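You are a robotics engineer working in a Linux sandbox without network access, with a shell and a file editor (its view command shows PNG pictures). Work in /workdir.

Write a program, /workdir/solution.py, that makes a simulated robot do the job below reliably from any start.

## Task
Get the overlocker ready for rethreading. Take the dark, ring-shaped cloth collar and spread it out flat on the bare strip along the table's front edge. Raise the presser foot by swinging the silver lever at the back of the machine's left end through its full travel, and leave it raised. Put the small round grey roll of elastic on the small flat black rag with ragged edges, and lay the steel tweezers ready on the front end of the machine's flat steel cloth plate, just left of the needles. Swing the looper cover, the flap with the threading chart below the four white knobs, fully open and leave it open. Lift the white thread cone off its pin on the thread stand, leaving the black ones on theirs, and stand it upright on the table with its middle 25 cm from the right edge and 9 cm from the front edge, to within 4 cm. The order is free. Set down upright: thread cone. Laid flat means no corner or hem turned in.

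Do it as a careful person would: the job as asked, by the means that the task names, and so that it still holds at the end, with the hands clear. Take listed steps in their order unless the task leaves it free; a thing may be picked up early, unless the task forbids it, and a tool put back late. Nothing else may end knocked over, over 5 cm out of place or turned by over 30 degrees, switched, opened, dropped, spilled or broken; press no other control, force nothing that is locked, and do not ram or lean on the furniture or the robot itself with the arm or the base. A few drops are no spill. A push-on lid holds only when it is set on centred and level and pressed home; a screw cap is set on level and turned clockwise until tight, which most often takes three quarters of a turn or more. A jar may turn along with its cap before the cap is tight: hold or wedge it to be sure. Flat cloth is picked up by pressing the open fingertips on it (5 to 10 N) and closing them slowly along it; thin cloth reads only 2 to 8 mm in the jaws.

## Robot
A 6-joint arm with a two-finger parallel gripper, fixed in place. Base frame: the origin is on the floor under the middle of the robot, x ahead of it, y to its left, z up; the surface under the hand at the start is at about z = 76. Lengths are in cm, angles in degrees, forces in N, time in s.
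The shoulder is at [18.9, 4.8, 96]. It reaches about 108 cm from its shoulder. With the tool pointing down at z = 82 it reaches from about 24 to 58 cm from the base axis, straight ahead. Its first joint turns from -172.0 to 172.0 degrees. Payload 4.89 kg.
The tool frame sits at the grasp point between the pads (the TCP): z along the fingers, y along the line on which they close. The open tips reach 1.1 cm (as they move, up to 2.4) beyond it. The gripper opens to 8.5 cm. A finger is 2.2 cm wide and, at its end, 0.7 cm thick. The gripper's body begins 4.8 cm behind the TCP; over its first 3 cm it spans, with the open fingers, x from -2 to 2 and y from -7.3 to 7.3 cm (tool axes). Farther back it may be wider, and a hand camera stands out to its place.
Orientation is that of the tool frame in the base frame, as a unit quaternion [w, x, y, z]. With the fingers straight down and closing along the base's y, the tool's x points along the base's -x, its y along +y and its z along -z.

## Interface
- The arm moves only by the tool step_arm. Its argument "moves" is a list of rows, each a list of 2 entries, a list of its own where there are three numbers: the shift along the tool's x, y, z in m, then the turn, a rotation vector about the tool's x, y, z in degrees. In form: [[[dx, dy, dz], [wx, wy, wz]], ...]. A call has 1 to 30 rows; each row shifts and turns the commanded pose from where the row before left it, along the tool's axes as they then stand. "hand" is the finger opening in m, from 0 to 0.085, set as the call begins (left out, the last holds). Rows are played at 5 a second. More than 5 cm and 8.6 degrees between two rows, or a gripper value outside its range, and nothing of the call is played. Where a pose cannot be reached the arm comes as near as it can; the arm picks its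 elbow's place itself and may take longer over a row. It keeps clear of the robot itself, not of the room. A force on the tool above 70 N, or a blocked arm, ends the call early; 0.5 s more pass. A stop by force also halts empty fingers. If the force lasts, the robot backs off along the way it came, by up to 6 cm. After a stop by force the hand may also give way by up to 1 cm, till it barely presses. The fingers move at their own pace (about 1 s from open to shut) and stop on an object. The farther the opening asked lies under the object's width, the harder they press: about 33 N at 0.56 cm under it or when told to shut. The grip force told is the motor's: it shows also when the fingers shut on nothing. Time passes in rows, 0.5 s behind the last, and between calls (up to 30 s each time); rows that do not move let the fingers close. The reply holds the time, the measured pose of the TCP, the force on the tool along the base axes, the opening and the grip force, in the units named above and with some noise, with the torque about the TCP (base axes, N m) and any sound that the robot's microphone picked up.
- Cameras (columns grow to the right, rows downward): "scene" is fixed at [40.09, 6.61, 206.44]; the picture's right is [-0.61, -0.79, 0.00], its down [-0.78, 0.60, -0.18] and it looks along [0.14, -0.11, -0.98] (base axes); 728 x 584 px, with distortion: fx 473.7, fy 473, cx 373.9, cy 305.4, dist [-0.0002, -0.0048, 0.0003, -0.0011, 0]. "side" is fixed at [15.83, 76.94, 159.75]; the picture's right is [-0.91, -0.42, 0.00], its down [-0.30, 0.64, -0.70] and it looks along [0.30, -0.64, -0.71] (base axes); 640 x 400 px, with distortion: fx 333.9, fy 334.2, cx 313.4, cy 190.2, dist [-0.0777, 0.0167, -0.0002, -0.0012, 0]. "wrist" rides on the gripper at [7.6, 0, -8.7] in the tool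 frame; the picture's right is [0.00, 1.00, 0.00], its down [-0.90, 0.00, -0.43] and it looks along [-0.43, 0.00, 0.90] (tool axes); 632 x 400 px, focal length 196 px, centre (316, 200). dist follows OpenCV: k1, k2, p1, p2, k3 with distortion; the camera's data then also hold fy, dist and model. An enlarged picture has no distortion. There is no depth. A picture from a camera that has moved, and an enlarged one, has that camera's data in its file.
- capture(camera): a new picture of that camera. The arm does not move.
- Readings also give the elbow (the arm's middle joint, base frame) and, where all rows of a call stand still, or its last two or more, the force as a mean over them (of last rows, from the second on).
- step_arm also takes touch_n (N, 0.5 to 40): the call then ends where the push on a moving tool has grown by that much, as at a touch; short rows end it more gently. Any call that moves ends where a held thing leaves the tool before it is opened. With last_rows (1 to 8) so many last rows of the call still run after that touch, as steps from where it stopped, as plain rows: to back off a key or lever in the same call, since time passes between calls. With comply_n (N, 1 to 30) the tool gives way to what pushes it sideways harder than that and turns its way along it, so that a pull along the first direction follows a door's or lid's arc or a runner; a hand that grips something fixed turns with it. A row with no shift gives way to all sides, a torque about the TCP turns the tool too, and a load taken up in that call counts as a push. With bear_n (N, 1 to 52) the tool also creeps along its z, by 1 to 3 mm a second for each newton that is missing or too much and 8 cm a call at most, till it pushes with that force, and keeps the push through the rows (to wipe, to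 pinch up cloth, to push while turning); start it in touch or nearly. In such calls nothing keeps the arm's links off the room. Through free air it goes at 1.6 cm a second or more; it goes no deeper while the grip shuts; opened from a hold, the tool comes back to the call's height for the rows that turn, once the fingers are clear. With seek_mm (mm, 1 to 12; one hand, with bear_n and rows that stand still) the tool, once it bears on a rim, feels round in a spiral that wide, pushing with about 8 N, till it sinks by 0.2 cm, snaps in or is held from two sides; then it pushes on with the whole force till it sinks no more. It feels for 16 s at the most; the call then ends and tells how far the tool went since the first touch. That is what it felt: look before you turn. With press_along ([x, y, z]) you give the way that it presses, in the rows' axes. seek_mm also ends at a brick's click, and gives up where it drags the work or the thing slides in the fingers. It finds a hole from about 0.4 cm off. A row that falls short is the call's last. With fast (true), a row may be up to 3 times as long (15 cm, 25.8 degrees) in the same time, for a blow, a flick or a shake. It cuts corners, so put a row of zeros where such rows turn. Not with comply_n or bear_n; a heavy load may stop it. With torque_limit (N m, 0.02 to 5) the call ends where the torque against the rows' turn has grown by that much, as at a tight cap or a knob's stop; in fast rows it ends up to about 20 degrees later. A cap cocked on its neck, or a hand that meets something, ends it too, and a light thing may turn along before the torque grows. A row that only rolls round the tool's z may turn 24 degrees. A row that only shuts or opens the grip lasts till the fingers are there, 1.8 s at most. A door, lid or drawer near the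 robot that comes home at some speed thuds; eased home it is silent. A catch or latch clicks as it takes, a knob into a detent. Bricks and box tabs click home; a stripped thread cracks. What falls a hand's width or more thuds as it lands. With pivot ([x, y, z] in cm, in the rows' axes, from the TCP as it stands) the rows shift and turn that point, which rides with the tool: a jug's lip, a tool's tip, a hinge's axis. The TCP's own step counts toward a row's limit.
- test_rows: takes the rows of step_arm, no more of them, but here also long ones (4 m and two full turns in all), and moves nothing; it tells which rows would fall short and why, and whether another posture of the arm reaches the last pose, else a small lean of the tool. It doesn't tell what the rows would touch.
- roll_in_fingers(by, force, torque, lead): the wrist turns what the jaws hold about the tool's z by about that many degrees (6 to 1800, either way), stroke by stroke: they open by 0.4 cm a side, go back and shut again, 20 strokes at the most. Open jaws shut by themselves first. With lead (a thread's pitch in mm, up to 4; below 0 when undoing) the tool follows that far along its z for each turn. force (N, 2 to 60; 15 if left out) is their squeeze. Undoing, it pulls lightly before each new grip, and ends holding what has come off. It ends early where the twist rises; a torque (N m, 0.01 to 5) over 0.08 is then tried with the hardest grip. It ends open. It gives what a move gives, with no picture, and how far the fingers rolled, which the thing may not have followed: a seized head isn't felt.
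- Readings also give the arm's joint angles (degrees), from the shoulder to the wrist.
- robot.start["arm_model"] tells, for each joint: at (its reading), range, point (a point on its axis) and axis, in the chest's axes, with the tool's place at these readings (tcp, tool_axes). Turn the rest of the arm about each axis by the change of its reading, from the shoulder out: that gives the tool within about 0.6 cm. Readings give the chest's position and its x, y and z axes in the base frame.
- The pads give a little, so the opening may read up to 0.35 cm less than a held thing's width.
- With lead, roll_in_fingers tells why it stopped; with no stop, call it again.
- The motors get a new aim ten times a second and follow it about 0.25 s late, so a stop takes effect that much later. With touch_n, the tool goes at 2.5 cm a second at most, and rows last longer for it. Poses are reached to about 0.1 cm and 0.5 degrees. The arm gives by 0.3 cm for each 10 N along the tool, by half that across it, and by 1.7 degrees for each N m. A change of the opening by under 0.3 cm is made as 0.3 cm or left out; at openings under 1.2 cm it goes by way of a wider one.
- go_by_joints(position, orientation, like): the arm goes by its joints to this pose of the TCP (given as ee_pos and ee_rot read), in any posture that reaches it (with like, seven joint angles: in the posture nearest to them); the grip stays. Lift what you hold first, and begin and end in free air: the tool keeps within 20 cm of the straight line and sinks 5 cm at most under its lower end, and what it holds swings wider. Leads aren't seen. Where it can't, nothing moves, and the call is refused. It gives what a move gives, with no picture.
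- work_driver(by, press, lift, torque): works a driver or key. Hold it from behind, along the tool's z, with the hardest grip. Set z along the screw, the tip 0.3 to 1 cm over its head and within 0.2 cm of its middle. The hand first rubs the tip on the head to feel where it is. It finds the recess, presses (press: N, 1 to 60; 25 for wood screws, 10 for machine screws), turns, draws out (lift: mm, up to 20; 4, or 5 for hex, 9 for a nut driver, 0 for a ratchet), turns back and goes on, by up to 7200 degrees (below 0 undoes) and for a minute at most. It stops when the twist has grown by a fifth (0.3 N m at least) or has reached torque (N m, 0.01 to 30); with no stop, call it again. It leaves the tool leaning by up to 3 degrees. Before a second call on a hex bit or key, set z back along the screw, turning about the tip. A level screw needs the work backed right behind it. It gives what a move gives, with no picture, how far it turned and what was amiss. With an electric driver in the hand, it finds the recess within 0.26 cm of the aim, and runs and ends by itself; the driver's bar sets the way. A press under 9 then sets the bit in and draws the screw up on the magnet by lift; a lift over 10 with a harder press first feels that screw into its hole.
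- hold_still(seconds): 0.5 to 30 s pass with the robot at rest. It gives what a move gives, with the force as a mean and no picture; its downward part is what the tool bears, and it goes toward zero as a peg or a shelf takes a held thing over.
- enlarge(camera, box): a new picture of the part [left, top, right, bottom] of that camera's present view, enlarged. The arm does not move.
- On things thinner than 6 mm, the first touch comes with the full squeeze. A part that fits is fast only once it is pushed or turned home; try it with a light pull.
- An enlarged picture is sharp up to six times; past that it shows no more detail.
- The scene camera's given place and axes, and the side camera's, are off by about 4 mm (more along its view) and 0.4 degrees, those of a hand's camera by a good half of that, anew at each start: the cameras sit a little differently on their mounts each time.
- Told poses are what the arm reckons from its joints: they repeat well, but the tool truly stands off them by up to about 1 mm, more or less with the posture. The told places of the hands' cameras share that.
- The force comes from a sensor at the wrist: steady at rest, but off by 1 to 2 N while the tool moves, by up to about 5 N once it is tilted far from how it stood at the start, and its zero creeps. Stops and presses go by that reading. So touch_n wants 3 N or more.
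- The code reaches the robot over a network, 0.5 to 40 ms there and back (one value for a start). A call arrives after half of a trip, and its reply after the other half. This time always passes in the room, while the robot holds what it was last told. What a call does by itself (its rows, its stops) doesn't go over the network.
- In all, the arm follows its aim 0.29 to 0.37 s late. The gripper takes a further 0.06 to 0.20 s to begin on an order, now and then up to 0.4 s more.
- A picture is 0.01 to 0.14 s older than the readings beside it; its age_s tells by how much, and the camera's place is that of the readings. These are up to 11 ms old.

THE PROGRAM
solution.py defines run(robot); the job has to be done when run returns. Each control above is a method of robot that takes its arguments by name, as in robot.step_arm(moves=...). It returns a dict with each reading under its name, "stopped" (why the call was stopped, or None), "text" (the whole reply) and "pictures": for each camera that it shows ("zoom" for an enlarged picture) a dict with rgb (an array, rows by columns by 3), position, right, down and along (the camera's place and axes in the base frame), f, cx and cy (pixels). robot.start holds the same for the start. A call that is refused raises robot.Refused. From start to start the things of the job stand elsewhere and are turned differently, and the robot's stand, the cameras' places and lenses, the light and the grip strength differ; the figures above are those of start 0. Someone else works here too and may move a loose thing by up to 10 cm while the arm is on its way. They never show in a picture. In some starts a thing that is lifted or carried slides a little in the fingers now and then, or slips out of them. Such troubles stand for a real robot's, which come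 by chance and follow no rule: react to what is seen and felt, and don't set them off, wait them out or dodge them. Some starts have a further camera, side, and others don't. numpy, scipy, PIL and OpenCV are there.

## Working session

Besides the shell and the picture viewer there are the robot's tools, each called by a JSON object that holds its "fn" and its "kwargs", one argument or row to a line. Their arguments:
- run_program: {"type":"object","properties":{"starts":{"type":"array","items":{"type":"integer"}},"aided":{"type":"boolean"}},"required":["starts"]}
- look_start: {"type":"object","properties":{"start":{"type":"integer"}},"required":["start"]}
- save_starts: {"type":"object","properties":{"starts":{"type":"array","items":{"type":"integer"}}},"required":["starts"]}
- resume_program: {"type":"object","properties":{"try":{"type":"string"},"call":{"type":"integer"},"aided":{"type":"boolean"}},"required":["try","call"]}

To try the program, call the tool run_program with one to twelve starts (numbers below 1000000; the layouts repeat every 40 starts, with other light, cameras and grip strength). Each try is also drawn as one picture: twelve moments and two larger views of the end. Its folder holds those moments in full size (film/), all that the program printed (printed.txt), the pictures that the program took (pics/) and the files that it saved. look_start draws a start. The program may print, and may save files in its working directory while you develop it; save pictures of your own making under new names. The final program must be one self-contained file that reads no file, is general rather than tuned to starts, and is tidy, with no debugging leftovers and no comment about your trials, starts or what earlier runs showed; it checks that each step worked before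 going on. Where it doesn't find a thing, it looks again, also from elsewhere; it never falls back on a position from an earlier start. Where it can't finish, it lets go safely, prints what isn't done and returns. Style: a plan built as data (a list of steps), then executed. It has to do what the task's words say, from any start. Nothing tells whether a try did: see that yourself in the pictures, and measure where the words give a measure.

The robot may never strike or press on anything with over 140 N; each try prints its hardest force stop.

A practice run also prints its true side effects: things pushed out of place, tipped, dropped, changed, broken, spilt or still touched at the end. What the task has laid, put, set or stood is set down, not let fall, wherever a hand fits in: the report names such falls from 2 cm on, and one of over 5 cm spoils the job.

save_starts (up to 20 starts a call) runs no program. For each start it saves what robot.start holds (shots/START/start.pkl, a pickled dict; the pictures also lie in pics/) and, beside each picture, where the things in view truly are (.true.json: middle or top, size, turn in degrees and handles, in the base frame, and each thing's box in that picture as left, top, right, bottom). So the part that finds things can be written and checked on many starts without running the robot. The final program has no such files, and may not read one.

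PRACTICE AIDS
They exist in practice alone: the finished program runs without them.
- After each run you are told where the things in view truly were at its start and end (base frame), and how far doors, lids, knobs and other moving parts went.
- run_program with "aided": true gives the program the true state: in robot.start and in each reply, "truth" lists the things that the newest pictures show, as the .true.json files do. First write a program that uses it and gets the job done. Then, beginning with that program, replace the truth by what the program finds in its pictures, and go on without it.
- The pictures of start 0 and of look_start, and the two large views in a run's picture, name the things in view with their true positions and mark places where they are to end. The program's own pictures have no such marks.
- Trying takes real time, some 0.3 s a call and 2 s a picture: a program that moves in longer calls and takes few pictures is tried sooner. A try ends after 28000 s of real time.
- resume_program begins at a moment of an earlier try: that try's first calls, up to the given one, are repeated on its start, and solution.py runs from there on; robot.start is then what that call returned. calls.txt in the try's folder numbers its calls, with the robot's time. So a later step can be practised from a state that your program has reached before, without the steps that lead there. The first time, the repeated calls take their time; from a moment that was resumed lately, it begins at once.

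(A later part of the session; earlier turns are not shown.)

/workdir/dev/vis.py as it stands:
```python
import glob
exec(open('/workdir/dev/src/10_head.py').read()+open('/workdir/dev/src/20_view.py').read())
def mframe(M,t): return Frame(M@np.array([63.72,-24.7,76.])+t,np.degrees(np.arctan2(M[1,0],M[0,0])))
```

{"fn": "run_program", "kwargs": {
  "starts": [8,10,13,16,18,23,2,5,0,1],
  "aided": true
}}

```text
start 8: the program ran to its end; ended at 1229 s after 663 calls; force stops 0; side effects: none; picture: runs/027_start8/film.png
truly, at the start (base frame, cm): collar middle [63.3, 8.1, 80.2], its own corners [[61.8, 10.7, 76.1], [60.1, 3.6, 77.1], [66.8, 3.4, 82.6], [68.8, 12.5, 76.3]], 67% lying open; sewing table front top [35.5, 1.0, 76.0], turned -90.0 degrees; foot lifter lever middle [83.0, 4.8, 95.0], turned to -0.0 degrees (shut 0.0, open 40.0); elastic roll middle [53.0, -22.9, 76.6], turned 179.0 degrees; rag middle [60.3, -37.3, 76.2], its own corners [[58.2, -28.6, 76.1], [55.4, -43.9, 76.2], [66.0, -44.8, 76.1], [64.4, -30.1, 76.1]], 100% lying open; tweezers middle [45.7, -18.7, 76.4], turned 61.0 degrees; cloth plate top [66.0, 3.0, 82.5], turned -90.0 degrees; looper cover middle [66.7, -13.3, 84.5], turned to -0.0 degrees (shut 0.0, open 80.0); part-used thread cone middle [78.2, -47.4, 98.4], turned -30.0 degrees; lamp head middle [65.2, -2.2, 108.6], turned to 0.0 degrees (shut -50.0, open 50.0); foot pressure screw middle [75.8, -1.0, 100.6], turned to 0.0 degrees (shut -180.0, open 180.0)
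truly, at the end (base frame, cm): collar middle [39.8, 31.4, 76.3], its own corners [[34.0, 35.7, 76.8], [35.6, 24.2, 76.1], [46.3, 27.9, 76.3], [40.5, 42.1, 76.1]], 100% lying open; sewing table front top [35.5, 1.0, 76.0], turned -90.0 degrees; foot lifter lever middle [83.0, 4.8, 95.0], turned to -0.0 degrees (shut 0.0, open 40.0); elastic roll middle [53.0, -22.9, 76.6], turned 179.0 degrees; rag middle [60.3, -37.3, 76.2], its own corners [[58.2, -28.6, 76.1], [55.4, -43.9, 76.2], [66.0, -44.8, 76.1], [64.4, -30.1, 76.1]], 100% lying open; tweezers middle [45.7, -18.7, 76.4], turned 61.0 degrees; cloth plate top [66.0, 3.0, 82.5], turned -90.0 degrees; looper cover middle [66.7, -13.3, 84.5], turned to -0.0 degrees (shut 0.0, open 80.0); part-used thread cone middle [78.2, -47.4, 98.4], turned -30.0 degrees; shirt front piece middle [66.5, 28.0, 76.3], its own corners [[54.1, 39.9, 76.3], [57.5, 16.8, 76.3], [83.1, 21.8, 76.1], [72.7, 37.2, 76.5]], 100% lying open; needle bar middle [69.1, -1.6, 87.6], slid to 0.0 (shut 0.0, open 2.0); trimmings tray middle [63.4, -6.8, 76.6], turned -90.0 degrees; presser foot middle [74.9, -1.6, 84.7], slid to -0.0 (shut 0.0, open 0.8); left needle tension knob middle [65.8, -9.9, 93.7], turned to 0.0 degrees (shut -120.0, open 120.0); lamp head middle [65.2, -2.2, 108.6], turned to 0.0 degrees (shut -50.0, open 50.0)
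truly, parts that move: foot lifter lever turns from 0 (shut) to 40 (open) degrees: -0 at the start, -0 to -0 on the way, -0 at the end; looper cover turns from 0 (shut) to 80 (open) degrees: -0 at the start, -0 to -0 on the way, -0 at the end; lamp head turns from -50 (shut) to 50 (open) degrees: 0 at the start, 0 to 0 on the way, 0 at the end; foot pressure screw turns from -180 (shut) to 180 (open) degrees: 0 at the start, 0 to 0 on the way, 0 at the end; needle bar slides from 0 (shut) to 20 (open) mm: 0 at the start, 0 to 0 on the way, 0 at the end; left needle tension knob turns from -120 (shut) to 120 (open) degrees: 0 at the start, 0 to 0 on the way, 0 at the end; presser foot slides from 0 (shut) to 8 (open) mm: -0 at the start, -0 to -0 on the way, -0 at the end; tweezers arm turns from 0 (shut) to 4 (open) degrees: -0 at the start, -0 to -0 on the way, -0 at the end

start 10: the program ran to its end; ended at 1404 s after 743 calls; force stops 0; side effects: none; picture: runs/027_start10/film.png
truly, at the start (base frame, cm): collar middle [63.3, 8.1, 80.2], its own corners [[61.8, 10.7, 76.1], [60.1, 3.6, 77.1], [66.8, 3.4, 82.6], [68.8, 12.4, 76.3]], 67% lying open; sewing table front top [35.5, 1.0, 76.0], turned -90.0 degrees; foot lifter lever middle [83.0, 4.8, 95.0], turned to -0.0 degrees (shut 0.0, open 40.0); elastic roll middle [46.5, -11.4, 76.6], turned -48.0 degrees; rag middle [60.2, -37.3, 76.2], its own corners [[58.2, -28.6, 76.1], [55.3, -43.9, 76.2], [65.9, -44.8, 76.1], [64.4, -30.1, 76.1]], 100% lying open; tweezers middle [57.2, -17.4, 76.4], turned -82.0 degrees; cloth plate top [66.0, 3.0, 82.5], turned -90.0 degrees; looper cover middle [66.7, -13.4, 84.5], turned to -0.0 degrees (shut 0.0, open 80.0); part-used thread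 cone middle [78.2, -47.4, 98.4], turned -30.0 degrees; lamp head middle [65.2, -2.2, 108.6], turned to 0.0 degrees (shut -50.0, open 50.0); foot pressure screw middle [75.8, -1.0, 100.6], turned to 0.0 degrees (shut -180.0, open 180.0); left needle tension knob middle [65.8, -9.9, 93.7], turned to 0.0 degrees (shut -120.0, open 120.0)
truly, at the end (base frame, cm): collar middle [33.7, 36.8, 76.5], its own corners [[30.2, 40.4, 76.1], [32.7, 29.2, 76.1], [39.7, 36.8, 76.1], [27.7, 45.1, 77.2]], 92% lying open; sewing table front top [35.5, 1.0, 76.0], turned -90.0 degrees; foot lifter lever middle [83.0, 4.8, 95.0], turned to -0.0 degrees (shut 0.0, open 40.0); elastic roll middle [46.5, -11.4, 76.6], turned -48.0 degrees; rag middle [60.2, -37.3, 76.2], its own corners [[58.2, -28.6, 76.1], [55.3, -43.9, 76.2], [65.9, -44.8, 76.1], [64.4, -30.1, 76.1]], 100% lying open; tweezers middle [57.2, -17.4, 76.4], turned -82.0 degrees; cloth plate top [66.0, 3.0, 82.5], turned -90.0 degrees; looper cover middle [66.7, -13.4, 84.5], turned to -0.0 degrees (shut 0.0, open 80.0); part-used thread cone middle [78.2, -47.4, 98.4], turned -30.0 degrees; shirt front piece middle [66.5, 28.0, 76.3], its own corners [[54.1, 39.9, 76.3], [57.5, 16.7, 76.3], [83.1, 21.7, 76.1], [72.7, 37.2, 76.5]], 100% lying open
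truly, parts that move: foot lifter lever turns from 0 (shut) to 40 (open) degrees: -0 at the start, -0 to -0 on the way, -0 at the end; looper cover turns from 0 (shut) to 80 (open) degrees: -0 at the start, -0 to -0 on the way, -0 at the end; lamp head turns from -50 (shut) to 50 (open) degrees: 0 at the start, 0 to 0 on the way, 0 at the end; foot pressure screw turns from -180 (shut) to 180 (open) degrees: 0 at the start, 0 to 0 on the way, 0 at the end; left needle tension knob turns from -120 (shut) to 120 (open) degrees: 0 at the start, 0 to 0 on the way, 0 at the end; needle bar slides from 0 (shut) to 20 (open) mm: 0 at the start, 0 to 0 on the way, 0 at the end; presser foot slides from 0 (shut) to 8 (open) mm: -0 at the start, -0 to -0 on the way, -0 at the end; right needle tension knob turns from -120 (shut) to 120 (open) degrees: 0 at the start, 0 to 0 on the way, 0 at the end

start 13: the program ran to its end; ended at 1277 s after 678 calls; force stops 0; side effects: none; picture: runs/027_start13/film.png
truly, at the start (base frame, cm): collar middle [63.3, 8.1, 80.2], its own corners [[61.8, 10.7, 76.1], [60.1, 3.6, 77.1], [66.8, 3.4, 82.6], [68.8, 12.4, 76.3]], 67% lying open; sewing table front top [35.5, 1.0, 76.0], turned -90.0 degrees; foot lifter lever middle [83.0, 4.8, 95.0], turned to -0.0 degrees (shut 0.0, open 40.0); elastic roll middle [52.3, -15.0, 76.6], turned -13.0 degrees; rag middle [60.2, -37.3, 76.2], its own corners [[58.2, -28.6, 76.1], [55.3, -43.9, 76.2], [65.9, -44.8, 76.1], [64.4, -30.1, 76.1]], 100% lying open; tweezers middle [40.8, -11.6, 76.4], turned 130.0 degrees; cloth plate top [66.0, 3.0, 82.5], turned -90.0 degrees; looper cover middle [66.7, -13.4, 84.5], turned to -0.0 degrees (shut 0.0, open 80.0); part-used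 thread cone middle [78.2, -47.4, 98.4], turned -30.0 degrees
truly, at the end (base frame, cm): collar middle [41.6, 36.7, 76.6], its own corners [[35.0, 34.8, 76.2], [44.9, 29.5, 76.1], [45.8, 39.6, 76.9], [34.8, 44.0, 76.1]], 100% lying open; sewing table front top [35.5, 1.0, 76.0], turned -90.0 degrees; foot lifter lever middle [83.0, 4.8, 95.0], turned to -0.0 degrees (shut 0.0, open 40.0); elastic roll middle [52.3, -15.0, 76.6], turned -13.0 degrees; rag middle [60.2, -37.3, 76.2], its own corners [[58.2, -28.6, 76.1], [55.3, -43.9, 76.2], [65.9, -44.8, 76.1], [64.4, -30.1, 76.1]], 100% lying open; tweezers middle [40.8, -11.6, 76.4], turned 130.0 degrees; cloth plate top [66.0, 3.0, 82.5], turned -90.0 degrees; looper cover middle [66.7, -13.4, 84.5], turned to -0.0 degrees (shut 0.0, open 80.0); part-used thread cone middle [78.2, -47.4, 98.4], turned -30.0 degrees; shirt front piece middle [66.5, 28.0, 76.3], its own corners [[54.1, 39.9, 76.3], [57.5, 16.7, 76.3], [83.1, 21.7, 76.1], [72.7, 37.2, 76.5]], 100% lying open; half-sewn raglan front middle [82.3, 51.1, 76.3], its own corners [[52.4, 71.4, 73.6], [54.0, 40.0, 76.1], [113.1, 28.2, 76.4], [107.4, 60.2, 76.1]], 99% lying open
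truly, parts that move: foot lifter lever turns from 0 (shut) to 40 (open) degrees: -0 at the start, -0 to -0 on the way, -0 at the end; looper cover turns from 0 (shut) to 80 (open) degrees: -0 at the start, -0 to -0 on the way, -0 at the end; lower looper tension knob turns from -120 (shut) to 120 (open) degrees: 0 at the start, 0 to 0 on the way, 0 at the end; upper looper tension knob turns from -120 (shut) to 120 (open) degrees: 0 at the start, 0 to 0 on the way, 0 at the end; lamp button slides from 0 (shut) to 2 (open) mm: -0 at the start, -0 to -0 on the way, -0 at the end; tweezers arm turns from 0 (shut) to 4 (open) degrees: -0 at the start, -0 to -0 on the way, -0 at the end; needle bar slides from 0 (shut) to 20 (open) mm: 0 at the start, 0 to 0 on the way, 0 at the end; lamp head turns from -50 (shut) to 50 (open) degrees: 0 at the start, 0 to 0 on the way, 0 at the end

start 16: the program ran to its end; ended at 1830 s after 1442 calls; force stops 0; side effects: none; picture: runs/027_start16/film.png
truly, at the start (base frame, cm): collar middle [63.3, 8.1, 80.2], its own corners [[61.8, 10.7, 76.1], [60.1, 3.6, 77.1], [66.8, 3.4, 82.6], [68.8, 12.4, 76.3]], 67% lying open; sewing table front top [35.5, 1.0, 76.0], turned -90.0 degrees; foot lifter lever middle [83.0, 4.8, 95.0], turned to -0.0 degrees (shut 0.0, open 40.0); elastic roll middle [45.1, -12.8, 76.6], turned -109.0 degrees; rag middle [60.2, -37.3, 76.2], its own corners [[58.2, -28.6, 76.1], [55.3, -43.9, 76.2], [65.9, -44.8, 76.1], [64.4, -30.1, 76.1]], 100% lying open; tweezers middle [57.2, -17.4, 76.4], turned -82.0 degrees; cloth plate top [66.0, 3.0, 82.5], turned -90.0 degrees; looper cover middle [66.7, -13.4, 84.5], turned to -0.0 degrees (shut 0.0, open 80.0); part-used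 thread cone middle [78.2, -47.4, 98.4], turned -30.0 degrees; lamp head middle [65.2, -2.2, 108.6], turned to 0.0 degrees (shut -50.0, open 50.0)
truly, at the end (base frame, cm): collar middle [28.0, 30.4, 76.9], its own corners [[26.6, 36.8, 76.1], [28.2, 31.8, 76.1], [27.3, 24.6, 76.3], [21.8, 34.9, 76.1]], 65% lying open; sewing table front top [35.5, 1.0, 76.0], turned -90.0 degrees; foot lifter lever middle [83.0, 4.8, 95.0], turned to -0.0 degrees (shut 0.0, open 40.0); elastic roll middle [45.1, -12.8, 76.6], turned -109.0 degrees; rag middle [60.2, -37.3, 76.2], its own corners [[58.2, -28.6, 76.1], [55.3, -43.9, 76.2], [65.9, -44.8, 76.1], [64.4, -30.1, 76.1]], 100% lying open; tweezers middle [57.2, -17.4, 76.4], turned -82.0 degrees; cloth plate top [66.0, 3.0, 82.5], turned -90.0 degrees; looper cover middle [66.7, -13.4, 84.5], turned to -0.0 degrees (shut 0.0, open 80.0); part-used thread cone middle [78.2, -47.4, 98.4], turned -30.0 degrees; upper looper tension knob middle [65.8, -16.3, 93.7], turned to 0.0 degrees (shut -120.0, open 120.0); right needle tension knob middle [65.8, -13.1, 93.7], turned to 0.0 degrees (shut -120.0, open 120.0); lower looper tension knob middle [65.8, -19.5, 93.7], turned to 0.0 degrees (shut -120.0, open 120.0); left needle tension knob middle [65.8, -9.9, 93.7], turned to 0.0 degrees (shut -120.0, open 120.0); lamp head middle [65.2, -2.2, 108.6], turned to 0.0 degrees (shut -50.0, open 50.0); tweezers arm middle [56.6, -17.2, 76.4], turned to -0.0 degrees (shut 0.0, open 4.0); needle magnet middle [70.4, -26.5, 98.8], turned -70.0 degrees
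truly, parts that move: foot lifter lever turns from 0 (shut) to 40 (open) degrees: -0 at the start, -0 to -0 on the way, -0 at the end; looper cover turns from 0 (shut) to 80 (open) degrees: -0 at the start, -0 to -0 on the way, -0 at the end; lamp head turns from -50 (shut) to 50 (open) degrees: 0 at the start, 0 to 0 on the way, 0 at the end; needle bar slides from 0 (shut) to 20 (open) mm: 0 at the start, 0 to 0 on the way, 0 at the end; right needle tension knob turns from -120 (shut) to 120 (open) degrees: 0 at the start, 0 to 0 on the way, 0 at the end; upper looper tension knob turns from -120 (shut) to 120 (open) degrees: 0 at the start, 0 to 0 on the way, 0 at the end; left needle tension knob turns from -120 (shut) to 120 (open) degrees: 0 at the start, 0 to 0 on the way, 0 at the end; lower looper tension knob turns from -120 (shut) to 120 (open) degrees: 0 at the start, 0 to 0 on the way, 0 at the end

start 18: the program ran to its end; ended at 1357 s after 739 calls; force stops 1, the hardest at 70 N; side effects: none; picture: runs/027_start18/film.png
truly, at the start (base frame, cm): collar middle [63.3, 8.1, 80.2], its own corners [[61.8, 10.7, 76.1], [60.1, 3.6, 77.1], [66.8, 3.4, 82.6], [68.8, 12.4, 76.3]], 67% lying open; sewing table front top [35.5, 1.0, 76.0], turned -90.0 degrees; foot lifter lever middle [83.0, 4.8, 95.0], turned to -0.0 degrees (shut 0.0, open 40.0); elastic roll middle [53.0, -17.2, 76.6], turned -67.0 degrees; rag middle [60.2, -37.3, 76.2], its own corners [[58.2, -28.6, 76.1], [55.3, -43.9, 76.2], [65.9, -44.8, 76.1], [64.4, -30.1, 76.1]], 100% lying open; tweezers middle [42.8, -17.4, 76.4], turned -99.0 degrees; cloth plate top [66.0, 3.0, 82.5], turned -90.0 degrees; looper cover middle [66.7, -13.4, 84.5], turned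 to -0.0 degrees (shut 0.0, open 80.0); part-used thread cone middle [78.2, -47.4, 98.4], turned -30.0 degrees; lamp head middle [65.2, -2.2, 108.6], turned to 0.0 degrees (shut -50.0, open 50.0); foot pressure screw middle [75.8, -1.0, 100.6], turned to 0.0 degrees (shut -180.0, open 180.0); left needle tension knob middle [65.8, -9.9, 93.7], turned to 0.0 degrees (shut -120.0, open 120.0); lamp neck middle [74.7, -13.2, 105.2], turned to 0.0 degrees (shut -25.0, open 70.0); right needle tension knob middle [65.8, -13.1, 93.7], turned to 0.0 degrees (shut -120.0, open 120.0); needle bar middle [69.1, -1.6, 87.6], slid to 0.0 (shut 0.0, open 2.0)
truly, at the end (base frame, cm): collar middle [38.3, 33.4, 76.3], its own corners [[32.9, 38.3, 76.1], [33.4, 26.9, 76.1], [44.3, 28.8, 76.1], [40.3, 43.6, 76.1]], 100% lying open; sewing table front top [35.5, 1.0, 76.0], turned -90.0 degrees; foot lifter lever middle [83.0, 4.8, 95.0], turned to -0.0 degrees (shut 0.0, open 40.0); elastic roll middle [53.0, -17.2, 76.6], turned -67.0 degrees; rag middle [60.2, -37.3, 76.2], its own corners [[58.2, -28.6, 76.1], [55.3, -43.9, 76.2], [65.9, -44.8, 76.1], [64.4, -30.1, 76.1]], 100% lying open; tweezers middle [42.8, -17.4, 76.4], turned -99.0 degrees; cloth plate top [66.0, 3.0, 82.5], turned -90.0 degrees; looper cover middle [66.7, -13.4, 84.5], turned to -0.0 degrees (shut 0.0, open 80.0); part-used thread cone middle [78.2, -47.4, 98.4], turned -30.0 degrees; shirt front piece middle [66.5, 28.0, 76.3], its own corners [[54.1, 39.9, 76.3], [57.5, 16.7, 76.3], [83.1, 21.7, 76.1], [72.7, 37.2, 76.5]], 100% lying open; cloth trimming middle [62.2, -6.8, 76.6]; cloth trimming middle [63.0, -6.8, 76.6]; trimmings tray middle [63.4, -6.8, 76.6], turned -90.0 degrees; cloth trimming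 middle [63.8, -6.8, 76.6]; cloth trimming middle [64.6, -6.8, 76.6]
truly, parts that move: foot lifter lever turns from 0 (shut) to 40 (open) degrees: -0 at the start, -0 to -0 on the way, -0 at the end; looper cover turns from 0 (shut) to 80 (open) degrees: -0 at the start, -0 to -0 on the way, -0 at the end; lamp head turns from -50 (shut) to 50 (open) degrees: 0 at the start, 0 to 0 on the way, 0 at the end; foot pressure screw turns from -180 (shut) to 180 (open) degrees: 0 at the start, 0 to 0 on the way, 0 at the end; left needle tension knob turns from -120 (shut) to 120 (open) degrees: 0 at the start, 0 to 0 on the way, 0 at the end; lamp neck turns from -25 (shut) to 70 (open) degrees: 0 at the start, 0 to 0 on the way, 0 at the end; right needle tension knob turns from -120 (shut) to 120 (open) degrees: 0 at the start, 0 to 0 on the way, 0 at the end; needle bar slides from 0 (shut) to 20 (open) mm: 0 at the start, 0 to 0 on the way, 0 at the end

start 23: the program ran to its end; ended at 1324 s after 745 calls; force stops 0; side effects: none; picture: runs/027_start23/film.png
truly, at the start (base frame, cm): collar middle [63.3, 8.1, 80.2], its own corners [[61.8, 10.7, 76.1], [60.1, 3.6, 77.1], [66.8, 3.4, 82.6], [68.8, 12.4, 76.3]], 67% lying open; sewing table front top [35.5, 1.0, 76.0], turned -90.0 degrees; foot lifter lever middle [83.0, 4.8, 95.0], turned to -0.0 degrees (shut 0.0, open 40.0); elastic roll middle [50.3, -16.2, 76.6], turned -83.0 degrees; rag middle [60.2, -37.3, 76.2], its own corners [[58.2, -28.6, 76.1], [55.3, -43.9, 76.2], [65.9, -44.8, 76.1], [64.4, -30.1, 76.1]], 100% lying open; tweezers middle [45.7, -20.1, 76.4], turned -85.0 degrees; cloth plate top [66.0, 3.0, 82.5], turned -90.0 degrees; looper cover middle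 [66.7, -13.4, 84.5], turned to -0.0 degrees (shut 0.0, open 80.0); part-used thread cone middle [78.2, -47.4, 98.4], turned -30.0 degrees; lamp head middle [65.2, -2.2, 108.6], turned to 0.0 degrees (shut -50.0, open 50.0); foot pressure screw middle [75.8, -1.0, 100.6], turned to 0.0 degrees (shut -180.0, open 180.0); lamp neck middle [74.7, -13.2, 105.2], turned to 0.0 degrees (shut -25.0, open 70.0); left needle tension knob middle [65.8, -9.9, 93.7], turned to 0.0 degrees (shut -120.0, open 120.0); needle bar middle [69.1, -1.6, 87.6], slid to 0.0 (shut 0.0, open 2.0); right needle tension knob middle [65.8, -13.1, 93.7], turned to 0.0 degrees (shut -120.0, open 120.0); oil plug middle [77.4, -10.5, 99.6], turned -90.0 degrees
truly, at the end (base frame, cm): collar middle [37.8, 33.4, 76.5], its own corners [[40.2, 39.7, 76.1], [32.0, 31.6, 76.8], [40.5, 29.0, 77.1], [35.7, 41.7, 76.1]], 81% lying open; sewing table front top [35.5, 1.0, 76.0], turned -90.0 degrees; foot lifter lever middle [83.0, 4.8, 95.0], turned to -0.0 degrees (shut 0.0, open 40.0); elastic roll middle [50.3, -16.2, 76.6], turned -83.0 degrees; rag middle [60.2, -37.3, 76.2], its own corners [[58.2, -28.6, 76.1], [55.3, -43.9, 76.2], [65.9, -44.8, 76.1], [64.4, -30.1, 76.1]], 100% lying open; tweezers middle [45.7, -20.1, 76.4], turned -85.0 degrees; cloth plate top [66.0, 3.0, 82.5], turned -90.0 degrees; looper cover middle [66.7, -13.4, 84.5], turned to -0.0 degrees (shut 0.0, open 80.0); part-used thread cone middle [78.2, -47.4, 98.4], turned -30.0 degrees; shirt front piece middle [66.5, 28.0, 76.3], its own corners [[54.1, 39.9, 76.3], [57.5, 16.7, 76.3], [83.1, 21.7, 76.1], [72.7, 37.2, 76.5]], 100% lying open; cloth trimming middle [62.2, -6.8, 76.6]; cloth trimming middle [63.0, -6.8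, 76.6]; needle bar middle [69.1, -1.6, 87.6], slid to 0.0 (shut 0.0, open 2.0); trimmings tray middle [63.4, -6.8, 76.6], turned -90.0 degrees; cloth trimming middle [63.8, -6.8, 76.6]; cloth trimming middle [64.6, -6.8, 76.6]
truly, parts that move: foot lifter lever turns from 0 (shut) to 40 (open) degrees: -0 at the start, -0 to -0 on the way, -0 at the end; looper cover turns from 0 (shut) to 80 (open) degrees: -0 at the start, -0 to -0 on the way, -0 at the end; lamp head turns from -50 (shut) to 50 (open) degrees: 0 at the start, 0 to 0 on the way, 0 at the end; foot pressure screw turns from -180 (shut) to 180 (open) degrees: 0 at the start, 0 to 0 on the way, 0 at the end; lamp neck turns from -25 (shut) to 70 (open) degrees: 0 at the start, 0 to 0 on the way, 0 at the end; left needle tension knob turns from -120 (shut) to 120 (open) degrees: 0 at the start, 0 to 0 on the way, 0 at the end; needle bar slides from 0 (shut) to 20 (open) mm: 0 at the start, 0 to 0 on the way, 0 at the end; right needle tension knob turns from -120 (shut) to 120 (open) degrees: 0 at the start, 0 to 0 on the way, 0 at the end

start 2: the program ran to its end; ended at 458 s after 427 calls; force stops 0; side effects: none; picture: runs/027_start2/film.png
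truly, at the start (base frame, cm): collar middle [63.3, 18.1, 80.2], its own corners [[61.8, 20.7, 76.1], [60.1, 13.6, 77.1], [66.8, 13.4, 82.6], [68.8, 22.4, 76.3]], 67% lying open; sewing table front top [35.5, 11.0, 76.0], turned -90.0 degrees; foot lifter lever middle [83.0, 14.8, 95.0], turned to -0.0 degrees (shut 0.0, open 40.0); elastic roll middle [50.7, -4.0, 76.6], turned 68.0 degrees; rag middle [60.3, -27.3, 76.2], its own corners [[58.2, -18.6, 76.1], [55.3, -33.9, 76.2], [65.9, -34.8, 76.1], [64.4, -20.1, 76.1]], 100% lying open; tweezers middle [40.1, -7.6, 76.4], turned 164.0 degrees; cloth plate top [66.0, 13.0, 82.5], turned -90.0 degrees; looper cover middle [66.7, -3.4, 84.5], turned to -0.0 degrees (shut 0.0, open 80.0); part-used thread cone middle [78.2, -37.4, 98.4], turned -30.0 degrees; lamp head middle [65.2, 7.8, 108.6], turned to 0.0 degrees (shut -50.0, open 50.0); foot pressure screw middle [75.8, 9.0, 100.6], turned to 0.0 degrees (shut -180.0, open 180.0); lamp neck middle [74.7, -3.2, 105.2], turned to 0.0 degrees (shut -25.0, open 70.0); left needle tension knob middle [65.8, 0.1, 93.7], turned to 0.0 degrees (shut -120.0, open 120.0); right needle tension knob middle [65.8, -3.1, 93.7], turned to 0.0 degrees (shut -120.0, open 120.0); oil plug middle [77.4, -0.5, 99.6], turned -90.0 degrees; machine thread middle [80.1, -5.2, 107.5]
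truly, at the end (base frame, cm): collar middle [33.7, 39.1, 76.7], its own corners [[27.4, 42.8, 76.5], [31.2, 37.2, 76.1], [39.5, 35.1, 76.1], [34.7, 48.4, 76.1]], 94% lying open; sewing table front top [35.5, 11.0, 76.0], turned -90.0 degrees; foot lifter lever middle [83.0, 14.8, 95.0], turned to -0.0 degrees (shut 0.0, open 40.0); elastic roll middle [50.7, -4.0, 76.6], turned 68.0 degrees; rag middle [60.3, -27.3, 76.2], its own corners [[58.2, -18.6, 76.1], [55.3, -33.9, 76.2], [65.9, -34.8, 76.1], [64.4, -20.1, 76.1]], 100% lying open; tweezers middle [40.1, -7.6, 76.4], turned 164.0 degrees; cloth plate top [66.0, 13.0, 82.5], turned -90.0 degrees; looper cover middle [66.7, -3.4, 84.5], turned to -0.0 degrees (shut 0.0, open 80.0); part-used thread cone middle [78.2, -37.4, 98.4], turned -30.0 degrees; shirt front piece middle [66.5, 38.0, 76.3], its own corners [[54.1, 49.9, 76.3], [57.5, 26.7, 76.3], [83.1, 31.7, 76.1], [72.7, 47.2, 76.5]], 100% lying open; tweezers arm middle [40.5, -7.1, 76.4], turned to -0.0 degrees (shut 0.0, open 4.0)
truly, parts that move: foot lifter lever turns from 0 (shut) to 40 (open) degrees: -0 at the start, -0 to -0 on the way, -0 at the end; looper cover turns from 0 (shut) to 80 (open) degrees: -0 at the start, -0 to -0 on the way, -0 at the end; lamp head turns from -50 (shut) to 50 (open) degrees: 0 at the start, 0 to 0 on the way, 0 at the end; foot pressure screw turns from -180 (shut) to 180 (open) degrees: 0 at the start, 0 to 0 on the way, 0 at the end; lamp neck turns from -25 (shut) to 70 (open) degrees: 0 at the start, 0 to 0 on the way, 0 at the end; left needle tension knob turns from -120 (shut) to 120 (open) degrees: 0 at the start, 0 to 0 on the way, 0 at the end; right needle tension knob turns from -120 (shut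) to 120 (open) degrees: 0 at the start, 0 to 0 on the way, 0 at the end; upper looper tension knob turns from -120 (shut) to 120 (open) degrees: 0 at the start, 0 to 0 on the way, 0 at the end

start 5: the program ran to its end; ended at 1167 s after 667 calls; force stops 0; side effects: none; picture: runs/027_start5/film.png
truly, at the start (base frame, cm): collar middle [63.3, 18.1, 80.2], its own corners [[61.8, 20.7, 76.1], [60.1, 13.6, 77.1], [66.8, 13.4, 82.6], [68.8, 22.4, 76.3]], 67% lying open; sewing table front top [35.5, 11.0, 76.0], turned -90.0 degrees; foot lifter lever middle [83.0, 14.8, 95.0], turned to -0.0 degrees (shut 0.0, open 40.0); elastic roll middle [43.4, -5.5, 76.6], turned -35.0 degrees; rag middle [60.3, -27.3, 76.2], its own corners [[58.2, -18.6, 76.1], [55.3, -33.9, 76.2], [65.9, -34.8, 76.1], [64.4, -20.1, 76.1]], 100% lying open; tweezers middle [54.9, -4.9, 76.4], turned 81.0 degrees; cloth plate top [66.0, 13.0, 82.5], turned -90.0 degrees; looper cover middle [66.7, -3.4, 84.5], turned to -0.0 degrees (shut 0.0, open 80.0); part-used thread cone middle [78.2, -37.4, 98.4], turned -30.0 degrees; lamp head middle [65.2, 7.8, 108.6], turned to 0.0 degrees (shut -50.0, open 50.0)
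truly, at the end (base frame, cm): collar middle [37.5, 45.8, 76.6], its own corners [[31.2, 42.6, 76.1], [35.0, 53.1, 76.1], [40.1, 49.3, 76.1], [37.2, 35.5, 76.4]], 100% lying open; sewing table front top [35.5, 11.0, 76.0], turned -90.0 degrees; foot lifter lever middle [83.0, 14.8, 95.0], turned to -0.0 degrees (shut 0.0, open 40.0); elastic roll middle [43.4, -5.5, 76.6], turned -35.0 degrees; rag middle [60.3, -27.3, 76.2], its own corners [[58.2, -18.6, 76.1], [55.3, -33.9, 76.2], [65.9, -34.8, 76.1], [64.4, -20.1, 76.1]], 100% lying open; tweezers middle [54.9, -4.9, 76.4], turned 81.0 degrees; cloth plate top [66.0, 13.0, 82.5], turned -90.0 degrees; looper cover middle [66.7, -3.4, 84.5], turned to -0.0 degrees (shut 0.0, open 80.0); part-used thread cone middle [78.2, -37.4, 98.4], turned -30.0 degrees; shirt front piece middle [66.5, 38.0, 76.3], its own corners [[54.1, 49.9, 76.3], [57.5, 26.7, 76.3], [83.1, 31.7, 76.1], [72.7, 47.2, 76.5]], 100% lying open
truly, parts that move: foot lifter lever turns from 0 (shut) to 40 (open) degrees: -0 at the start, -0 to -0 on the way, -0 at the end; looper cover turns from 0 (shut) to 80 (open) degrees: -0 at the start, -0 to -0 on the way, -0 at the end; lamp head turns from -50 (shut) to 50 (open) degrees: 0 at the start, 0 to 0 on the way, 0 at the end; foot pressure screw turns from -180 (shut) to 180 (open) degrees: 0 at the start, 0 to 0 on the way, 0 at the end; needle bar slides from 0 (shut) to 20 (open) mm: 0 at the start, 0 to 0 on the way, 0 at the end; left needle tension knob turns from -120 (shut) to 120 (open) degrees: 0 at the start, 0 to 0 on the way, 0 at the end; tweezers arm turns from 0 (shut) to 4 (open) degrees: -0 at the start, -0 to -0 on the way, -0 at the end; presser foot slides from 0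 (shut) to 8 (open) mm: -0 at the start, -0 to -0 on the way, -0 at the end

start 0: the program ran to its end; ended at 2034 s after 1675 calls; force stops 0; side effects: none; picture: runs/027_start0/film.png
truly, at the start (base frame, cm): collar middle [63.3, -1.9, 80.2], its own corners [[61.8, 0.7, 76.1], [60.1, -6.4, 77.1], [66.8, -6.6, 82.6], [68.8, 2.4, 76.3]], 67% lying open; sewing table front top [35.5, -9.0, 76.0], turned -90.0 degrees; foot lifter lever middle [83.0, -5.2, 95.0], turned to -0.0 degrees (shut 0.0, open 40.0); elastic roll middle [51.1, -24.2, 76.6], turned 83.0 degrees; rag middle [60.2, -47.3, 76.2], its own corners [[58.2, -38.6, 76.1], [55.3, -53.9, 76.2], [65.9, -54.8, 76.1], [64.4, -40.1, 76.1]], 100% lying open; tweezers middle [42.6, -24.4, 76.4], turned -69.0 degrees; cloth plate top [66.0, -7.0, 82.5], turned -90.0 degrees; looper cover middle [66.7, -23.4, 84.5], turned to -0.0 degrees (shut 0.0, open 80.0); part-used thread cone middle [78.2, -57.4, 98.4], turned -30.0 degrees; lamp head middle [65.2, -12.2, 108.6], turned to 0.0 degrees (shut -50.0, open 50.0); machine thread middle [70.8, -38.5, 106.5]; lower looper tension knob middle [65.8, -29.5, 93.7], turned to 0.0 degrees (shut -120.0, open 120.0); upper looper tension knob middle [65.8, -26.3, 93.7], turned to 0.0 degrees (shut -120.0, open 120.0); right needle tension knob middle [65.8, -23.1, 93.7], turned to 0.0 degrees (shut -120.0, open 120.0); tweezers arm middle [41.9, -24.4, 76.4], turned to -0.0 degrees (shut 0.0, open 4.0); left needle tension knob middle [65.8, -19.9, 93.7], turned to 0.0 degrees (shut -120.0, open 120.0)
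truly, at the end (base frame, cm): collar middle [27.8, 24.9, 76.4], its own corners [[28.2, 32.3, 76.1], [24.5, 22.3, 77.2], [27.1, 17.7, 76.1], [37.0, 29.7, 76.1]], 100% lying open; sewing table front top [35.5, -9.0, 76.0], turned -90.0 degrees; foot lifter lever middle [83.0, -5.2, 95.0], turned to -0.0 degrees (shut 0.0, open 40.0); elastic roll middle [51.1, -24.2, 76.6], turned 83.0 degrees; rag middle [60.2, -47.3, 76.2], its own corners [[58.2, -38.6, 76.1], [55.3, -53.9, 76.2], [65.9, -54.8, 76.1], [64.4, -40.1, 76.1]], 100% lying open; tweezers middle [42.6, -24.4, 76.4], turned -69.0 degrees; cloth plate top [66.0, -7.0, 82.5], turned -90.0 degrees; looper cover middle [66.7, -23.4, 84.5], turned to -0.0 degrees (shut 0.0, open 80.0); part-used thread cone middle [78.2, -57.4, 98.4], turned -30.0 degrees; upper looper tension knob middle [65.8, -26.3, 93.7], turned to 0.0 degrees (shut -120.0, open 120.0); right needle tension knob middle [65.8, -23.1, 93.7], turned to 0.0 degrees (shut -120.0, open 120.0); lower looper tension knob middle [65.8, -29.5, 93.7], turned to 0.0 degrees (shut -120.0, open 120.0); left needle tension knob middle [65.8, -19.9, 93.7], turned to 0.0 degrees (shut -120.0, open 120.0); lamp head middle [65.2, -12.2, 108.6], turned to 0.0 degrees (shut -50.0, open 50.0); tweezers arm middle [41.9, -24.4, 76.4], turned to -0.0 degrees (shut 0.0, open 4.0); needle magnet middle [70.4, -36.5, 98.8], turned -70.0 degrees
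truly, parts that move: foot lifter lever turns from 0 (shut) to 40 (open) degrees: -0 at the start, -0 to -0 on the way, -0 at the end; looper cover turns from 0 (shut) to 80 (open) degrees: -0 at the start, -0 to -0 on the way, -0 at the end; lamp head turns from -50 (shut) to 50 (open) degrees: 0 at the start, 0 to 0 on the way, 0 at the end; lower looper tension knob turns from -120 (shut) to 120 (open) degrees: 0 at the start, 0 to 0 on the way, 0 at the end; upper looper tension knob turns from -120 (shut) to 120 (open) degrees: 0 at the start, 0 to 0 on the way, 0 at the end; right needle tension knob turns from -120 (shut) to 120 (open) degrees: 0 at the start, 0 to 0 on the way, 0 at the end; tweezers arm turns from 0 (shut) to 4 (open) degrees: -0 at the start, -0 to -0 on the way, -0 at the end; left needle tension knob turns from -120 (shut) to 120 (open) degrees: 0 at the start, 0 to 0 on the way, 0 at the end

start 1: the program ran to its end; ended at 1362 s after 745 calls; force stops 1, the hardest at 70 N; side effects: none; picture: runs/027_start1/film.png
truly, at the start (base frame, cm): collar middle [63.3, -1.9, 80.2], its own corners [[61.8, 0.7, 76.1], [60.1, -6.4, 77.1], [66.8, -6.6, 82.6], [68.8, 2.5, 76.3]], 67% lying open; sewing table front top [35.5, -9.0, 76.0], turned -90.0 degrees; foot lifter lever middle [83.0, -5.2, 95.0], turned to -0.0 degrees (shut 0.0, open 40.0); elastic roll middle [53.8, -27.6, 76.6], turned -90.0 degrees; rag middle [60.3, -47.3, 76.2], its own corners [[58.2, -38.6, 76.1], [55.4, -53.9, 76.2], [66.0, -54.8, 76.1], [64.4, -40.1, 76.1]], 100% lying open; tweezers middle [46.3, -26.4, 76.4], turned -56.0 degrees; cloth plate top [66.0, -7.0, 82.5], turned -90.0 degrees; looper cover middle [66.7, -23.3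, 84.5], turned to -0.0 degrees (shut 0.0, open 80.0); part-used thread cone middle [78.2, -57.4, 98.4], turned -30.0 degrees; needle magnet middle [70.4, -36.5, 98.8], turned -70.0 degrees; machine thread middle [74.2, -35.7, 106.5]; lower looper tension knob middle [65.8, -29.5, 93.7], turned to 0.0 degrees (shut -120.0, open 120.0); upper looper tension knob middle [65.8, -26.3, 93.7], turned to 0.0 degrees (shut -120.0, open 120.0); lamp head middle [65.2, -12.2, 108.6], turned to 0.0 degrees (shut -50.0, open 50.0); right needle tension knob middle [65.8, -23.1, 93.7], turned to 0.0 degrees (shut -120.0, open 120.0)
truly, at the end (base frame, cm): collar middle [27.3, 25.6, 76.9], its own corners [[27.7, 31.6, 76.5], [31.5, 27.2, 76.3], [24.7, 19.2, 76.9], [27.9, 25.0, 76.1]], 71% lying open; sewing table front top [35.5, -9.0, 76.0], turned -90.0 degrees; foot lifter lever middle [83.0, -5.2, 95.0], turned to -0.0 degrees (shut 0.0, open 40.0); elastic roll middle [53.8, -27.6, 76.6], turned -90.0 degrees; rag middle [60.3, -47.3, 76.2], its own corners [[58.2, -38.6, 76.1], [55.4, -53.9, 76.2], [66.0, -54.8, 76.1], [64.4, -40.1, 76.1]], 100% lying open; tweezers middle [46.3, -26.4, 76.4], turned -56.0 degrees; cloth plate top [66.0, -7.0, 82.5], turned -90.0 degrees; looper cover middle [66.7, -23.3, 84.5], turned to -0.0 degrees (shut 0.0, open 80.0); part-used thread cone middle [78.2, -57.4, 98.4], turned -30.0 degrees; shirt front piece middle [66.5, 18.0, 76.3], its own corners [[54.1, 29.9, 76.3], [57.5, 6.8, 76.3], [83.1, 11.8, 76.1], [72.7, 27.2, 76.5]], 100% lying open
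truly, parts that move: foot lifter lever turns from 0 (shut) to 40 (open) degrees: -0 at the start, -0 to -0 on the way, -0 at the end; looper cover turns from 0 (shut) to 80 (open) degrees: -0 at the start, -0 to -0 on the way, -0 at the end; lower looper tension knob turns from -120 (shut) to 120 (open) degrees: 0 at the start, 0 to 0 on the way, 0 at the end; upper looper tension knob turns from -120 (shut) to 120 (open) degrees: 0 at the start, 0 to 0 on the way, 0 at the end; lamp head turns from -50 (shut) to 50 (open) degrees: 0 at the start, 0 to 0 on the way, 0 at the end; right needle tension knob turns from -120 (shut) to 120 (open) degrees: 0 at the start, 0 to 0 on the way, 0 at the end; needle bar slides from 0 (shut) to 20 (open) mm: 0 at the start, 0 to 0 on the way, 0 at the end; tweezers arm turns from 0 (shut) to 4 (open) degrees: -0 at the start, -0 to -0 on the way, -0 at the end
```

```bash
cd /workdir; cat dev/an.py; python dev/an2.py 027; for d in runs/027_*; do echo $d; grep -h -E "^(Trouble|[A-Za-z.]*Error|__main__|solution)" $d/log.txt | cut -c1-110 | sort | uniq -c | sort -rn | head -4; done
```

```text
from logs import *
def load(*ns):
    T=[]
    for d in dirs(*ns):
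        try: L=read(d)
        except FileNotFoundError: continue
        for k in range(len(L)): T.append(dict(d=d,k=k,a=L[k][0],B=L[k-1][1] if k else None,S=L[k][1]))
    return T
isflat=lambda S:S['spread']>166 and S['area']>131
def cls(S): return 'F' if isflat(S) else 'N' if S['spread']>150 else 'O' if S['hole'] is not None and S['spread']>125 else 'H' if S['hole'] is not None else 'X'
def til(S,a=None,txt='',size=150):
    im=(255*(cv2.imdecode(S['jpg'],1)/255.)**0.5).astype(np.uint8)
    px=lambda p:tuple(int(v) for v in ((np.array(p[:2])-S['o'])/0.1)[::-1])
    if a and 'q' in a: q=np.array(a['q']); cv2.arrowedLine(im,px(q),px(q+2*np.array(a['n'])),(0,0,255),2,tipLength=0.3); cv2.circle(im,px(q),4,(0,0,255),-1)
    im=cv2.resize(im,(size,size),interpolation=cv2.INTER_AREA); cv2.putText(im,txt,(2,11),0,0.36,(200,0,0),1); return im
def table(T,key,title):
    print(title); G={}
    for t in T: G.setdefault(key(t),[]).append(t)
    for k in sorted(G,key=str):
        g=G[k]; print('  %-14s n=%3d flat %3.0f%%  N+ %3.0f%% spread %.0f'%(k,len(g),100*np.mean([isflat(t['S']) for t in g]),100*np.mean([t['S']['spread']>150 for t in g]),np.mean([t['S']['spread'] for t in g])))
if __name__=='__main__':
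    T=[t for t in load(*sys.argv[1:]) if t['B'] is not None]
    for ins in (0.7,1.2):
        for nm,f in (('narrow',lambda p:abs(p)<30),('other',lambda p:abs(p)>30)):
            g=[t for t in T if t['a'].get('inset')==ins and f(t['a']['phi'])]; print('inset',ins,nm,len(g),'miss %.2f'%np.mean(['closed' in t['a'].get('err','') for t in g]),'left %.2f'%np.mean(['left the' in t['a'].get('err','') for t in g]))
    T=[t for t in T if 'err' not in t['a']]
    H=[t for t in T if t['B']['hole'] is not None]
    table(H,lambda t:abs(t['a']['phi']),'phi'); table(T,lambda t:cls(t['B']),'class')
    Z=[t for t in H if abs(t['a']['phi'])<30]
    table(Z,lambda t:cls(t['B']),'class, narrow')
    for k in ('speed','run','shake','flip','inset'): table(Z,lambda t:t['a'][k],k+' narrow')
    for k in ('speed','run','shake','flip'): table([t for t in T if t not in Z] if 0 else [t for t in T if abs(t['a']['phi'])>30 or t['B']['hole'] is None],lambda t:t['a'][k],k+' other')
0 1139 s141 c148 s142 c151 t132 c146
1 1139 !152 s157 sF RF RF RF RF R142 sF R129 c140 s144 c164 sF R132 c150 s151 c165 sF RF R163 sF RF RF R162 sF RF R125 c140 s142 c149 s146 c152 s145 cF R135 c145 w146 s147 sF RF RF R133 c145 s145 c148 !150 s146 c147 s151 !151 s156 RF RF RF RF R116 s117 R142 sF RF RF R147 s149 cF RF R104 !103 s106 R113 !115 !114 R112 s116 c116 s117
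2 1130 s136
5 1124 s133 s132 cF R130 !131 s135 c140 w139 !143 s148 c146 !137 R119 t136 s136 c139 t134 c137 s139 c140 s146 c142 s143 R126 s163 s165 cF RF RF RF RF RF RF R87 !83 s86 !83 R111 t106 !112 s129 c142 s139 c143 s142 s139 R127 c146 s148 c151 s151 s152 c153 s152 s152 R142 s139 s141 s140 R127 c132 s130 s136 c153 s149 s149 c153 s149 s151 
8 1136 tF RF RF RF RF R125 c141 w137 !144 s145 s156 s156 cF R131 c142 s140 s145 c160 sF R142 c153 t146 c162 s163 cF RF R126 s126 s126 s126 c152 sF RF R136 c145 sF R129 c147 s147 c162 sF RF R132 s130 s136 t104 c126 s125 t111 R117 R116 c128 s122 c129 s121 s124 c125 s123 c125 !126 s118 RF R153 sF R122 c135 s142 c149 s148 c159 s156 c1
10 1150 s154 s156 cF RF R105 RF RF RF RF RF R109 s111 c113 s128 w156 sF RF RF RF RF R149 sF RF RF R108 c109 s112 RF RF RF R111 R133 s143 c145 s144 s145 c147 s147 s146 c153 s147 R156 c164 s160 s159 c165 s162 s161 s165 sF R161 sF RF R154 c161 s162 cF RF RF RF R112 s113 R112 c120 t123 !119 s124 c158 s162 cF RF RF RF RF RF R121 s123 c1
13 1133 s140 s140 c156 s157 cF R150 s153 cF R139 c154 s156 cF RF R126 c143 sF RF R149 c155 w150 t149 c159 s162 cF RF R131 s133 s134 c144 s143 c144 s143 c144 s143 c143 s144 RF R164 sF RF R136 c138 s143 t143 c159 sF R147 t140 c150 s149 c149 s149 c149 s150 c152 s149 s149 RF RF RF RF R127 c146 t139 c142 t136 c146 s146 c147 s146 c147 w1
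16 1129 s137 c136 sF RF R134 s135 c135 s140 s141 c142 s144 c144 s145 c145 s145 R96 c96 s97 R89 R74 s72 R88 R69 !73
18 1140 w164 sF RF R129 c142 !147 !151 !151 s149 c161 s159 cF RF RF RF RF R153 c164 sF RF RF R106 R105 R136 !144 c148 s148 cF RF RF RF RF RF R115 c117 R103 !107 R118 !119 R114 s143 c162 sF R111 s114 c124 s124 cF RF !F R157 sF R124 c140 s145 s145 c162 s162 cF R135 c154 t146 c161 s162 cF R134 c142 s143 w142 t140 c141 s153 c161 s162 c
23 1132 t132 c140 s140 s152 cF RF R111 R74 R84 R96 R114 !116 s119 R120 w100 R91 R101 R158 sF R163 s165 sF R162 s166 s165 s166 sF R137 s134 s139 s143 s150 c152 s153 c153 s153 R144 s152 c152 s152 c153 s153 c153 s153 c153 s151 c152 s152 R165 sF RF R115 R71 s71 c71 !69 R66 !65 !65 !65 !65 !65 R108 s123 c125 w121 s125 s129 !131 t120 R10
errs {'centre': (0, 135), 'slide': (0, 160), 'relay': (17, 207), 'turn': (14, 36), 'spread': (1, 12), 'sweep': (0, 34)}
kind
  ('F', 'relay')         n=136 before 171 d -16.3 up10   0% down10  38% flat  57%
  ('a>60', 'centre')     n= 68 before 151 d  +7.4 up10  32% down10   0% flat  24%
  ('a>60', 'relay')      n= 14 before 150 d  -1.8 up10  43% down10  36% flat  36%
  ('a>60', 'slide')      n=104 before 154 d  +2.4 up10  10% down10   0% flat  23%
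  ('a>60', 'spread')     n=  5 before 145 d  +3.3 up10  20% down10   0% flat   0%
  ('a>60', 'sweep')      n= 14 before 146 d  +0.2 up10   0% down10   0% flat   0%
  ('a>60', 'turn')       n=  7 before 148 d  -7.5 up10   0% down10  14% flat   0%
  ('b>45', 'centre')     n= 56 before 133 d +11.3 up10  52% down10   0% flat   5%
  ('b>45', 'relay')      n=  4 before 129 d  +2.6 up10  25% down10  75% flat  25%
  ('b>45', 'slide')      n= 40 before 133 d  +8.4 up10  30% down10   0% flat  15%
  ('b>45', 'spread')     n=  6 before 131 d  +7.5 up10  33% down10  17% flat  17%
  ('b>45', 'sweep')      n= 20 before 133 d  +3.9 up10   5% down10   0% flat   5%
  ('b>45', 'turn')       n= 15 before 131 d  -6.6 up10  13% down10  40% flat   7%
  ('c', 'centre')        n= 11 before 104 d  +4.5 up10  27% down10   0% flat   0%
  ('c', 'relay')         n= 36 before 101 d  +9.3 up10  50% down10  19% flat   6%
  ('c', 'slide')         n= 16 before 102 d  +3.3 up10  12% down10   0% flat   0%
runs/027_start0
runs/027_start1
runs/027_start10
runs/027_start13
runs/027_start16
runs/027_start18
runs/027_start2
runs/027_start23
runs/027_start5
runs/027_start8
```

```bash
cd /workdir; for s in 0 2 16 18 1; do echo == $s; grep -v -E "^\s" runs/027_start$s/log.txt | grep -v -E "^trial|STEP|CHECK|^$" | cut -c1-130 | sort | uniq -c | sort -rn | head -5; done; grep -n -B12 -m1 "70\b.*N\|stopped" runs/027_start18/log.txt | cut -c1-200 | tail -20; cat dev/logs.py dev/vw.py
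```

```text
== 0
     73 <run_path>.Trouble: the collar was not found
== 2
     78 <run_path>.Trouble: a pose was out of reach
== 16
     55 <run_path>.Trouble: the collar was not found
      1 <run_path>.Trouble: the fingers closed to 0.00 cm, which is not the thing
== 18
      5 <run_path>.Trouble: the fingers closed to 0.00 cm, which is not the thing
      1 <run_path>.Trouble: stopped in row 4: the force on the tool passed its limit at 70 N (the readings are from after the stop); the c
      1 <run_path>.Trouble: a pose was out of reach
== 1
      3 <run_path>.Trouble: the fingers closed to 0.00 cm, which is not the thing
      2 <run_path>.Trouble: the fingers closed to 0.03 cm, which is not the thing
      1 <run_path>.Trouble: stopped in row 7: the force on the tool passed its limit at 70 N (the readings are from after the stop); the c
      1 <run_path>.Trouble: a pose was out of reach
94-    ~~~~~~~~~~^^^
95-  File "solution.py", line 508, in lower
96-    return self.feel((self.place - depth * UP, self.axes), force=force, step=step)
97-           ~~~~~~~~~^^^^^^^^^^^^^^^^^^^^^^^^^^^^^^^^^^^^^^^^^^^^^^^^^^^^^^^^^^^^^^
98-  File "solution.py", line 502, in feel
99-    return self.play(self.rows(way, step), touch_n=force)
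100-           ~~~~~~~~~^^^^^^^^^^^^^^^^^^^^^^^^^^^^^^^^^^^^^
101-  File "solution.py", line 1132, in _p
102-    try: return _play(self,rows,opening,**o)
103-                ~~~~~^^^^^^^^^^^^^^^^^^^^^^^
104-  File "solution.py", line 491, in play
105-    raise Trouble(reason)
106:<run_path>.Trouble: stopped in row 4: the force on the tool passed its limit at 70 N (the readings are from after the stop); the commanded pose is now the measured one
import pickle,glob,cv2,numpy as np,sys
def read(d):
    L=[]
    with open(f'/workdir/runs/{d}/log2.pkl','rb') as f:
        while True:
            try: L.append(pickle.load(f))
            except Exception: return L
def dirs(*ns): return [d.split('/')[-1] for n in ns for d in sorted(glob.glob(f'/workdir/runs/{n}_start*'),key=lambda d:int(d.split('start')[1]))]
def tile(S,nxt=None,txt='',size=200):
    im=(255*(S['im'][:,:,::-1]/255.)**0.5).astype(np.uint8).copy()
    px=lambda p:tuple(int(v) for v in ((np.array(p[:2])-S['o'])/0.1)[::-1])
    for i,c in enumerate(S.get('C',[])): cv2.putText(im,str(i),px(c),0,0.5,(0,255,0),1)
    if nxt and 'q' in nxt: q=np.array(nxt['q']); cv2.arrowedLine(im,px(q),px(q+2*np.array(nxt['n'])),(0,0,255),2,tipLength=0.3); cv2.circle(im,px(q),3,(0,0,255),-1)
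    im=cv2.resize(im,(size,size),interpolation=cv2.INTER_AREA); cv2.putText(im,txt,(2,12),0,0.38,(200,0,0),1); return im
def sheet(tiles,cols,out='/workdir/dev/m.png'):
    tiles=list(tiles)
    while len(tiles)%cols: tiles.append(tiles[0]*0)
    cv2.imwrite(out,np.vstack([np.hstack(tiles[k:k+cols]) for k in range(0,len(tiles),cols)]))
def pairs(*ns):
    for d in dirs(*ns):
        try: L=read(d)
        except FileNotFoundError: continue
        for k in range(1,len(L)): yield L[k-1][1],L[k][0],L[k][1],(d,k)
flat=lambda S:S['err']<1.0 and S['area']>122
from vis import *
import pickle
from logs import sheet,dirs
def views(d):
    out={}
    with open(f'/workdir/runs/{d}/views.pkl','rb') as f:
        while True:
            try: n,dd,a,p,R,o,az=pickle.load(f)
            except Exception: return out
            v=View.__new__(View); v.__dict__.update(dd); v.rgb=cv2.imdecode(dd['rgb'],1)[...,::-1].astype(np.float32); v.tone=np.log(v.rgb.mean(2)+10); v.args=a; v.place=p; v.tool=R; out[n]=v
def top(v,c,half,z=0.4,size=200,gamma=0.55,txt=''):
    P=grid(c,half,half,2*half/(size-1),z); im=np.dstack([np.nan_to_num(v.sample(P,v.rgb[...,k])) for k in (2,1,0)]); im=(255*(im/255)**gamma).astype(np.uint8).copy()
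    cv2.putText(im,txt,(2,12),0,0.4,(200,0,0),1); return im
def pic(v,w=470,txt=''):
    im=v.rgb[...,::-1].astype(np.uint8); h=int(w*400/632); s=min(w/im.shape[1],h/im.shape[0]); im=cv2.resize(im,None,fx=s,fy=s,interpolation=cv2.INTER_AREA); o=np.zeros((h,w,3),np.uint8); o[:im.shape[0],:im.shape[1]]=im[:h,:w]
    cv2.putText(o,txt,(2,12),0,0.45,(0,0,255),1); return o
def logged(d,name):
    return [(int(l.split('#')[1].split()[0]),l.split(None,2)[2].strip()) for l in open(f'/workdir/runs/{d}/log.txt') if l.strip().startswith(name+' #')]
```

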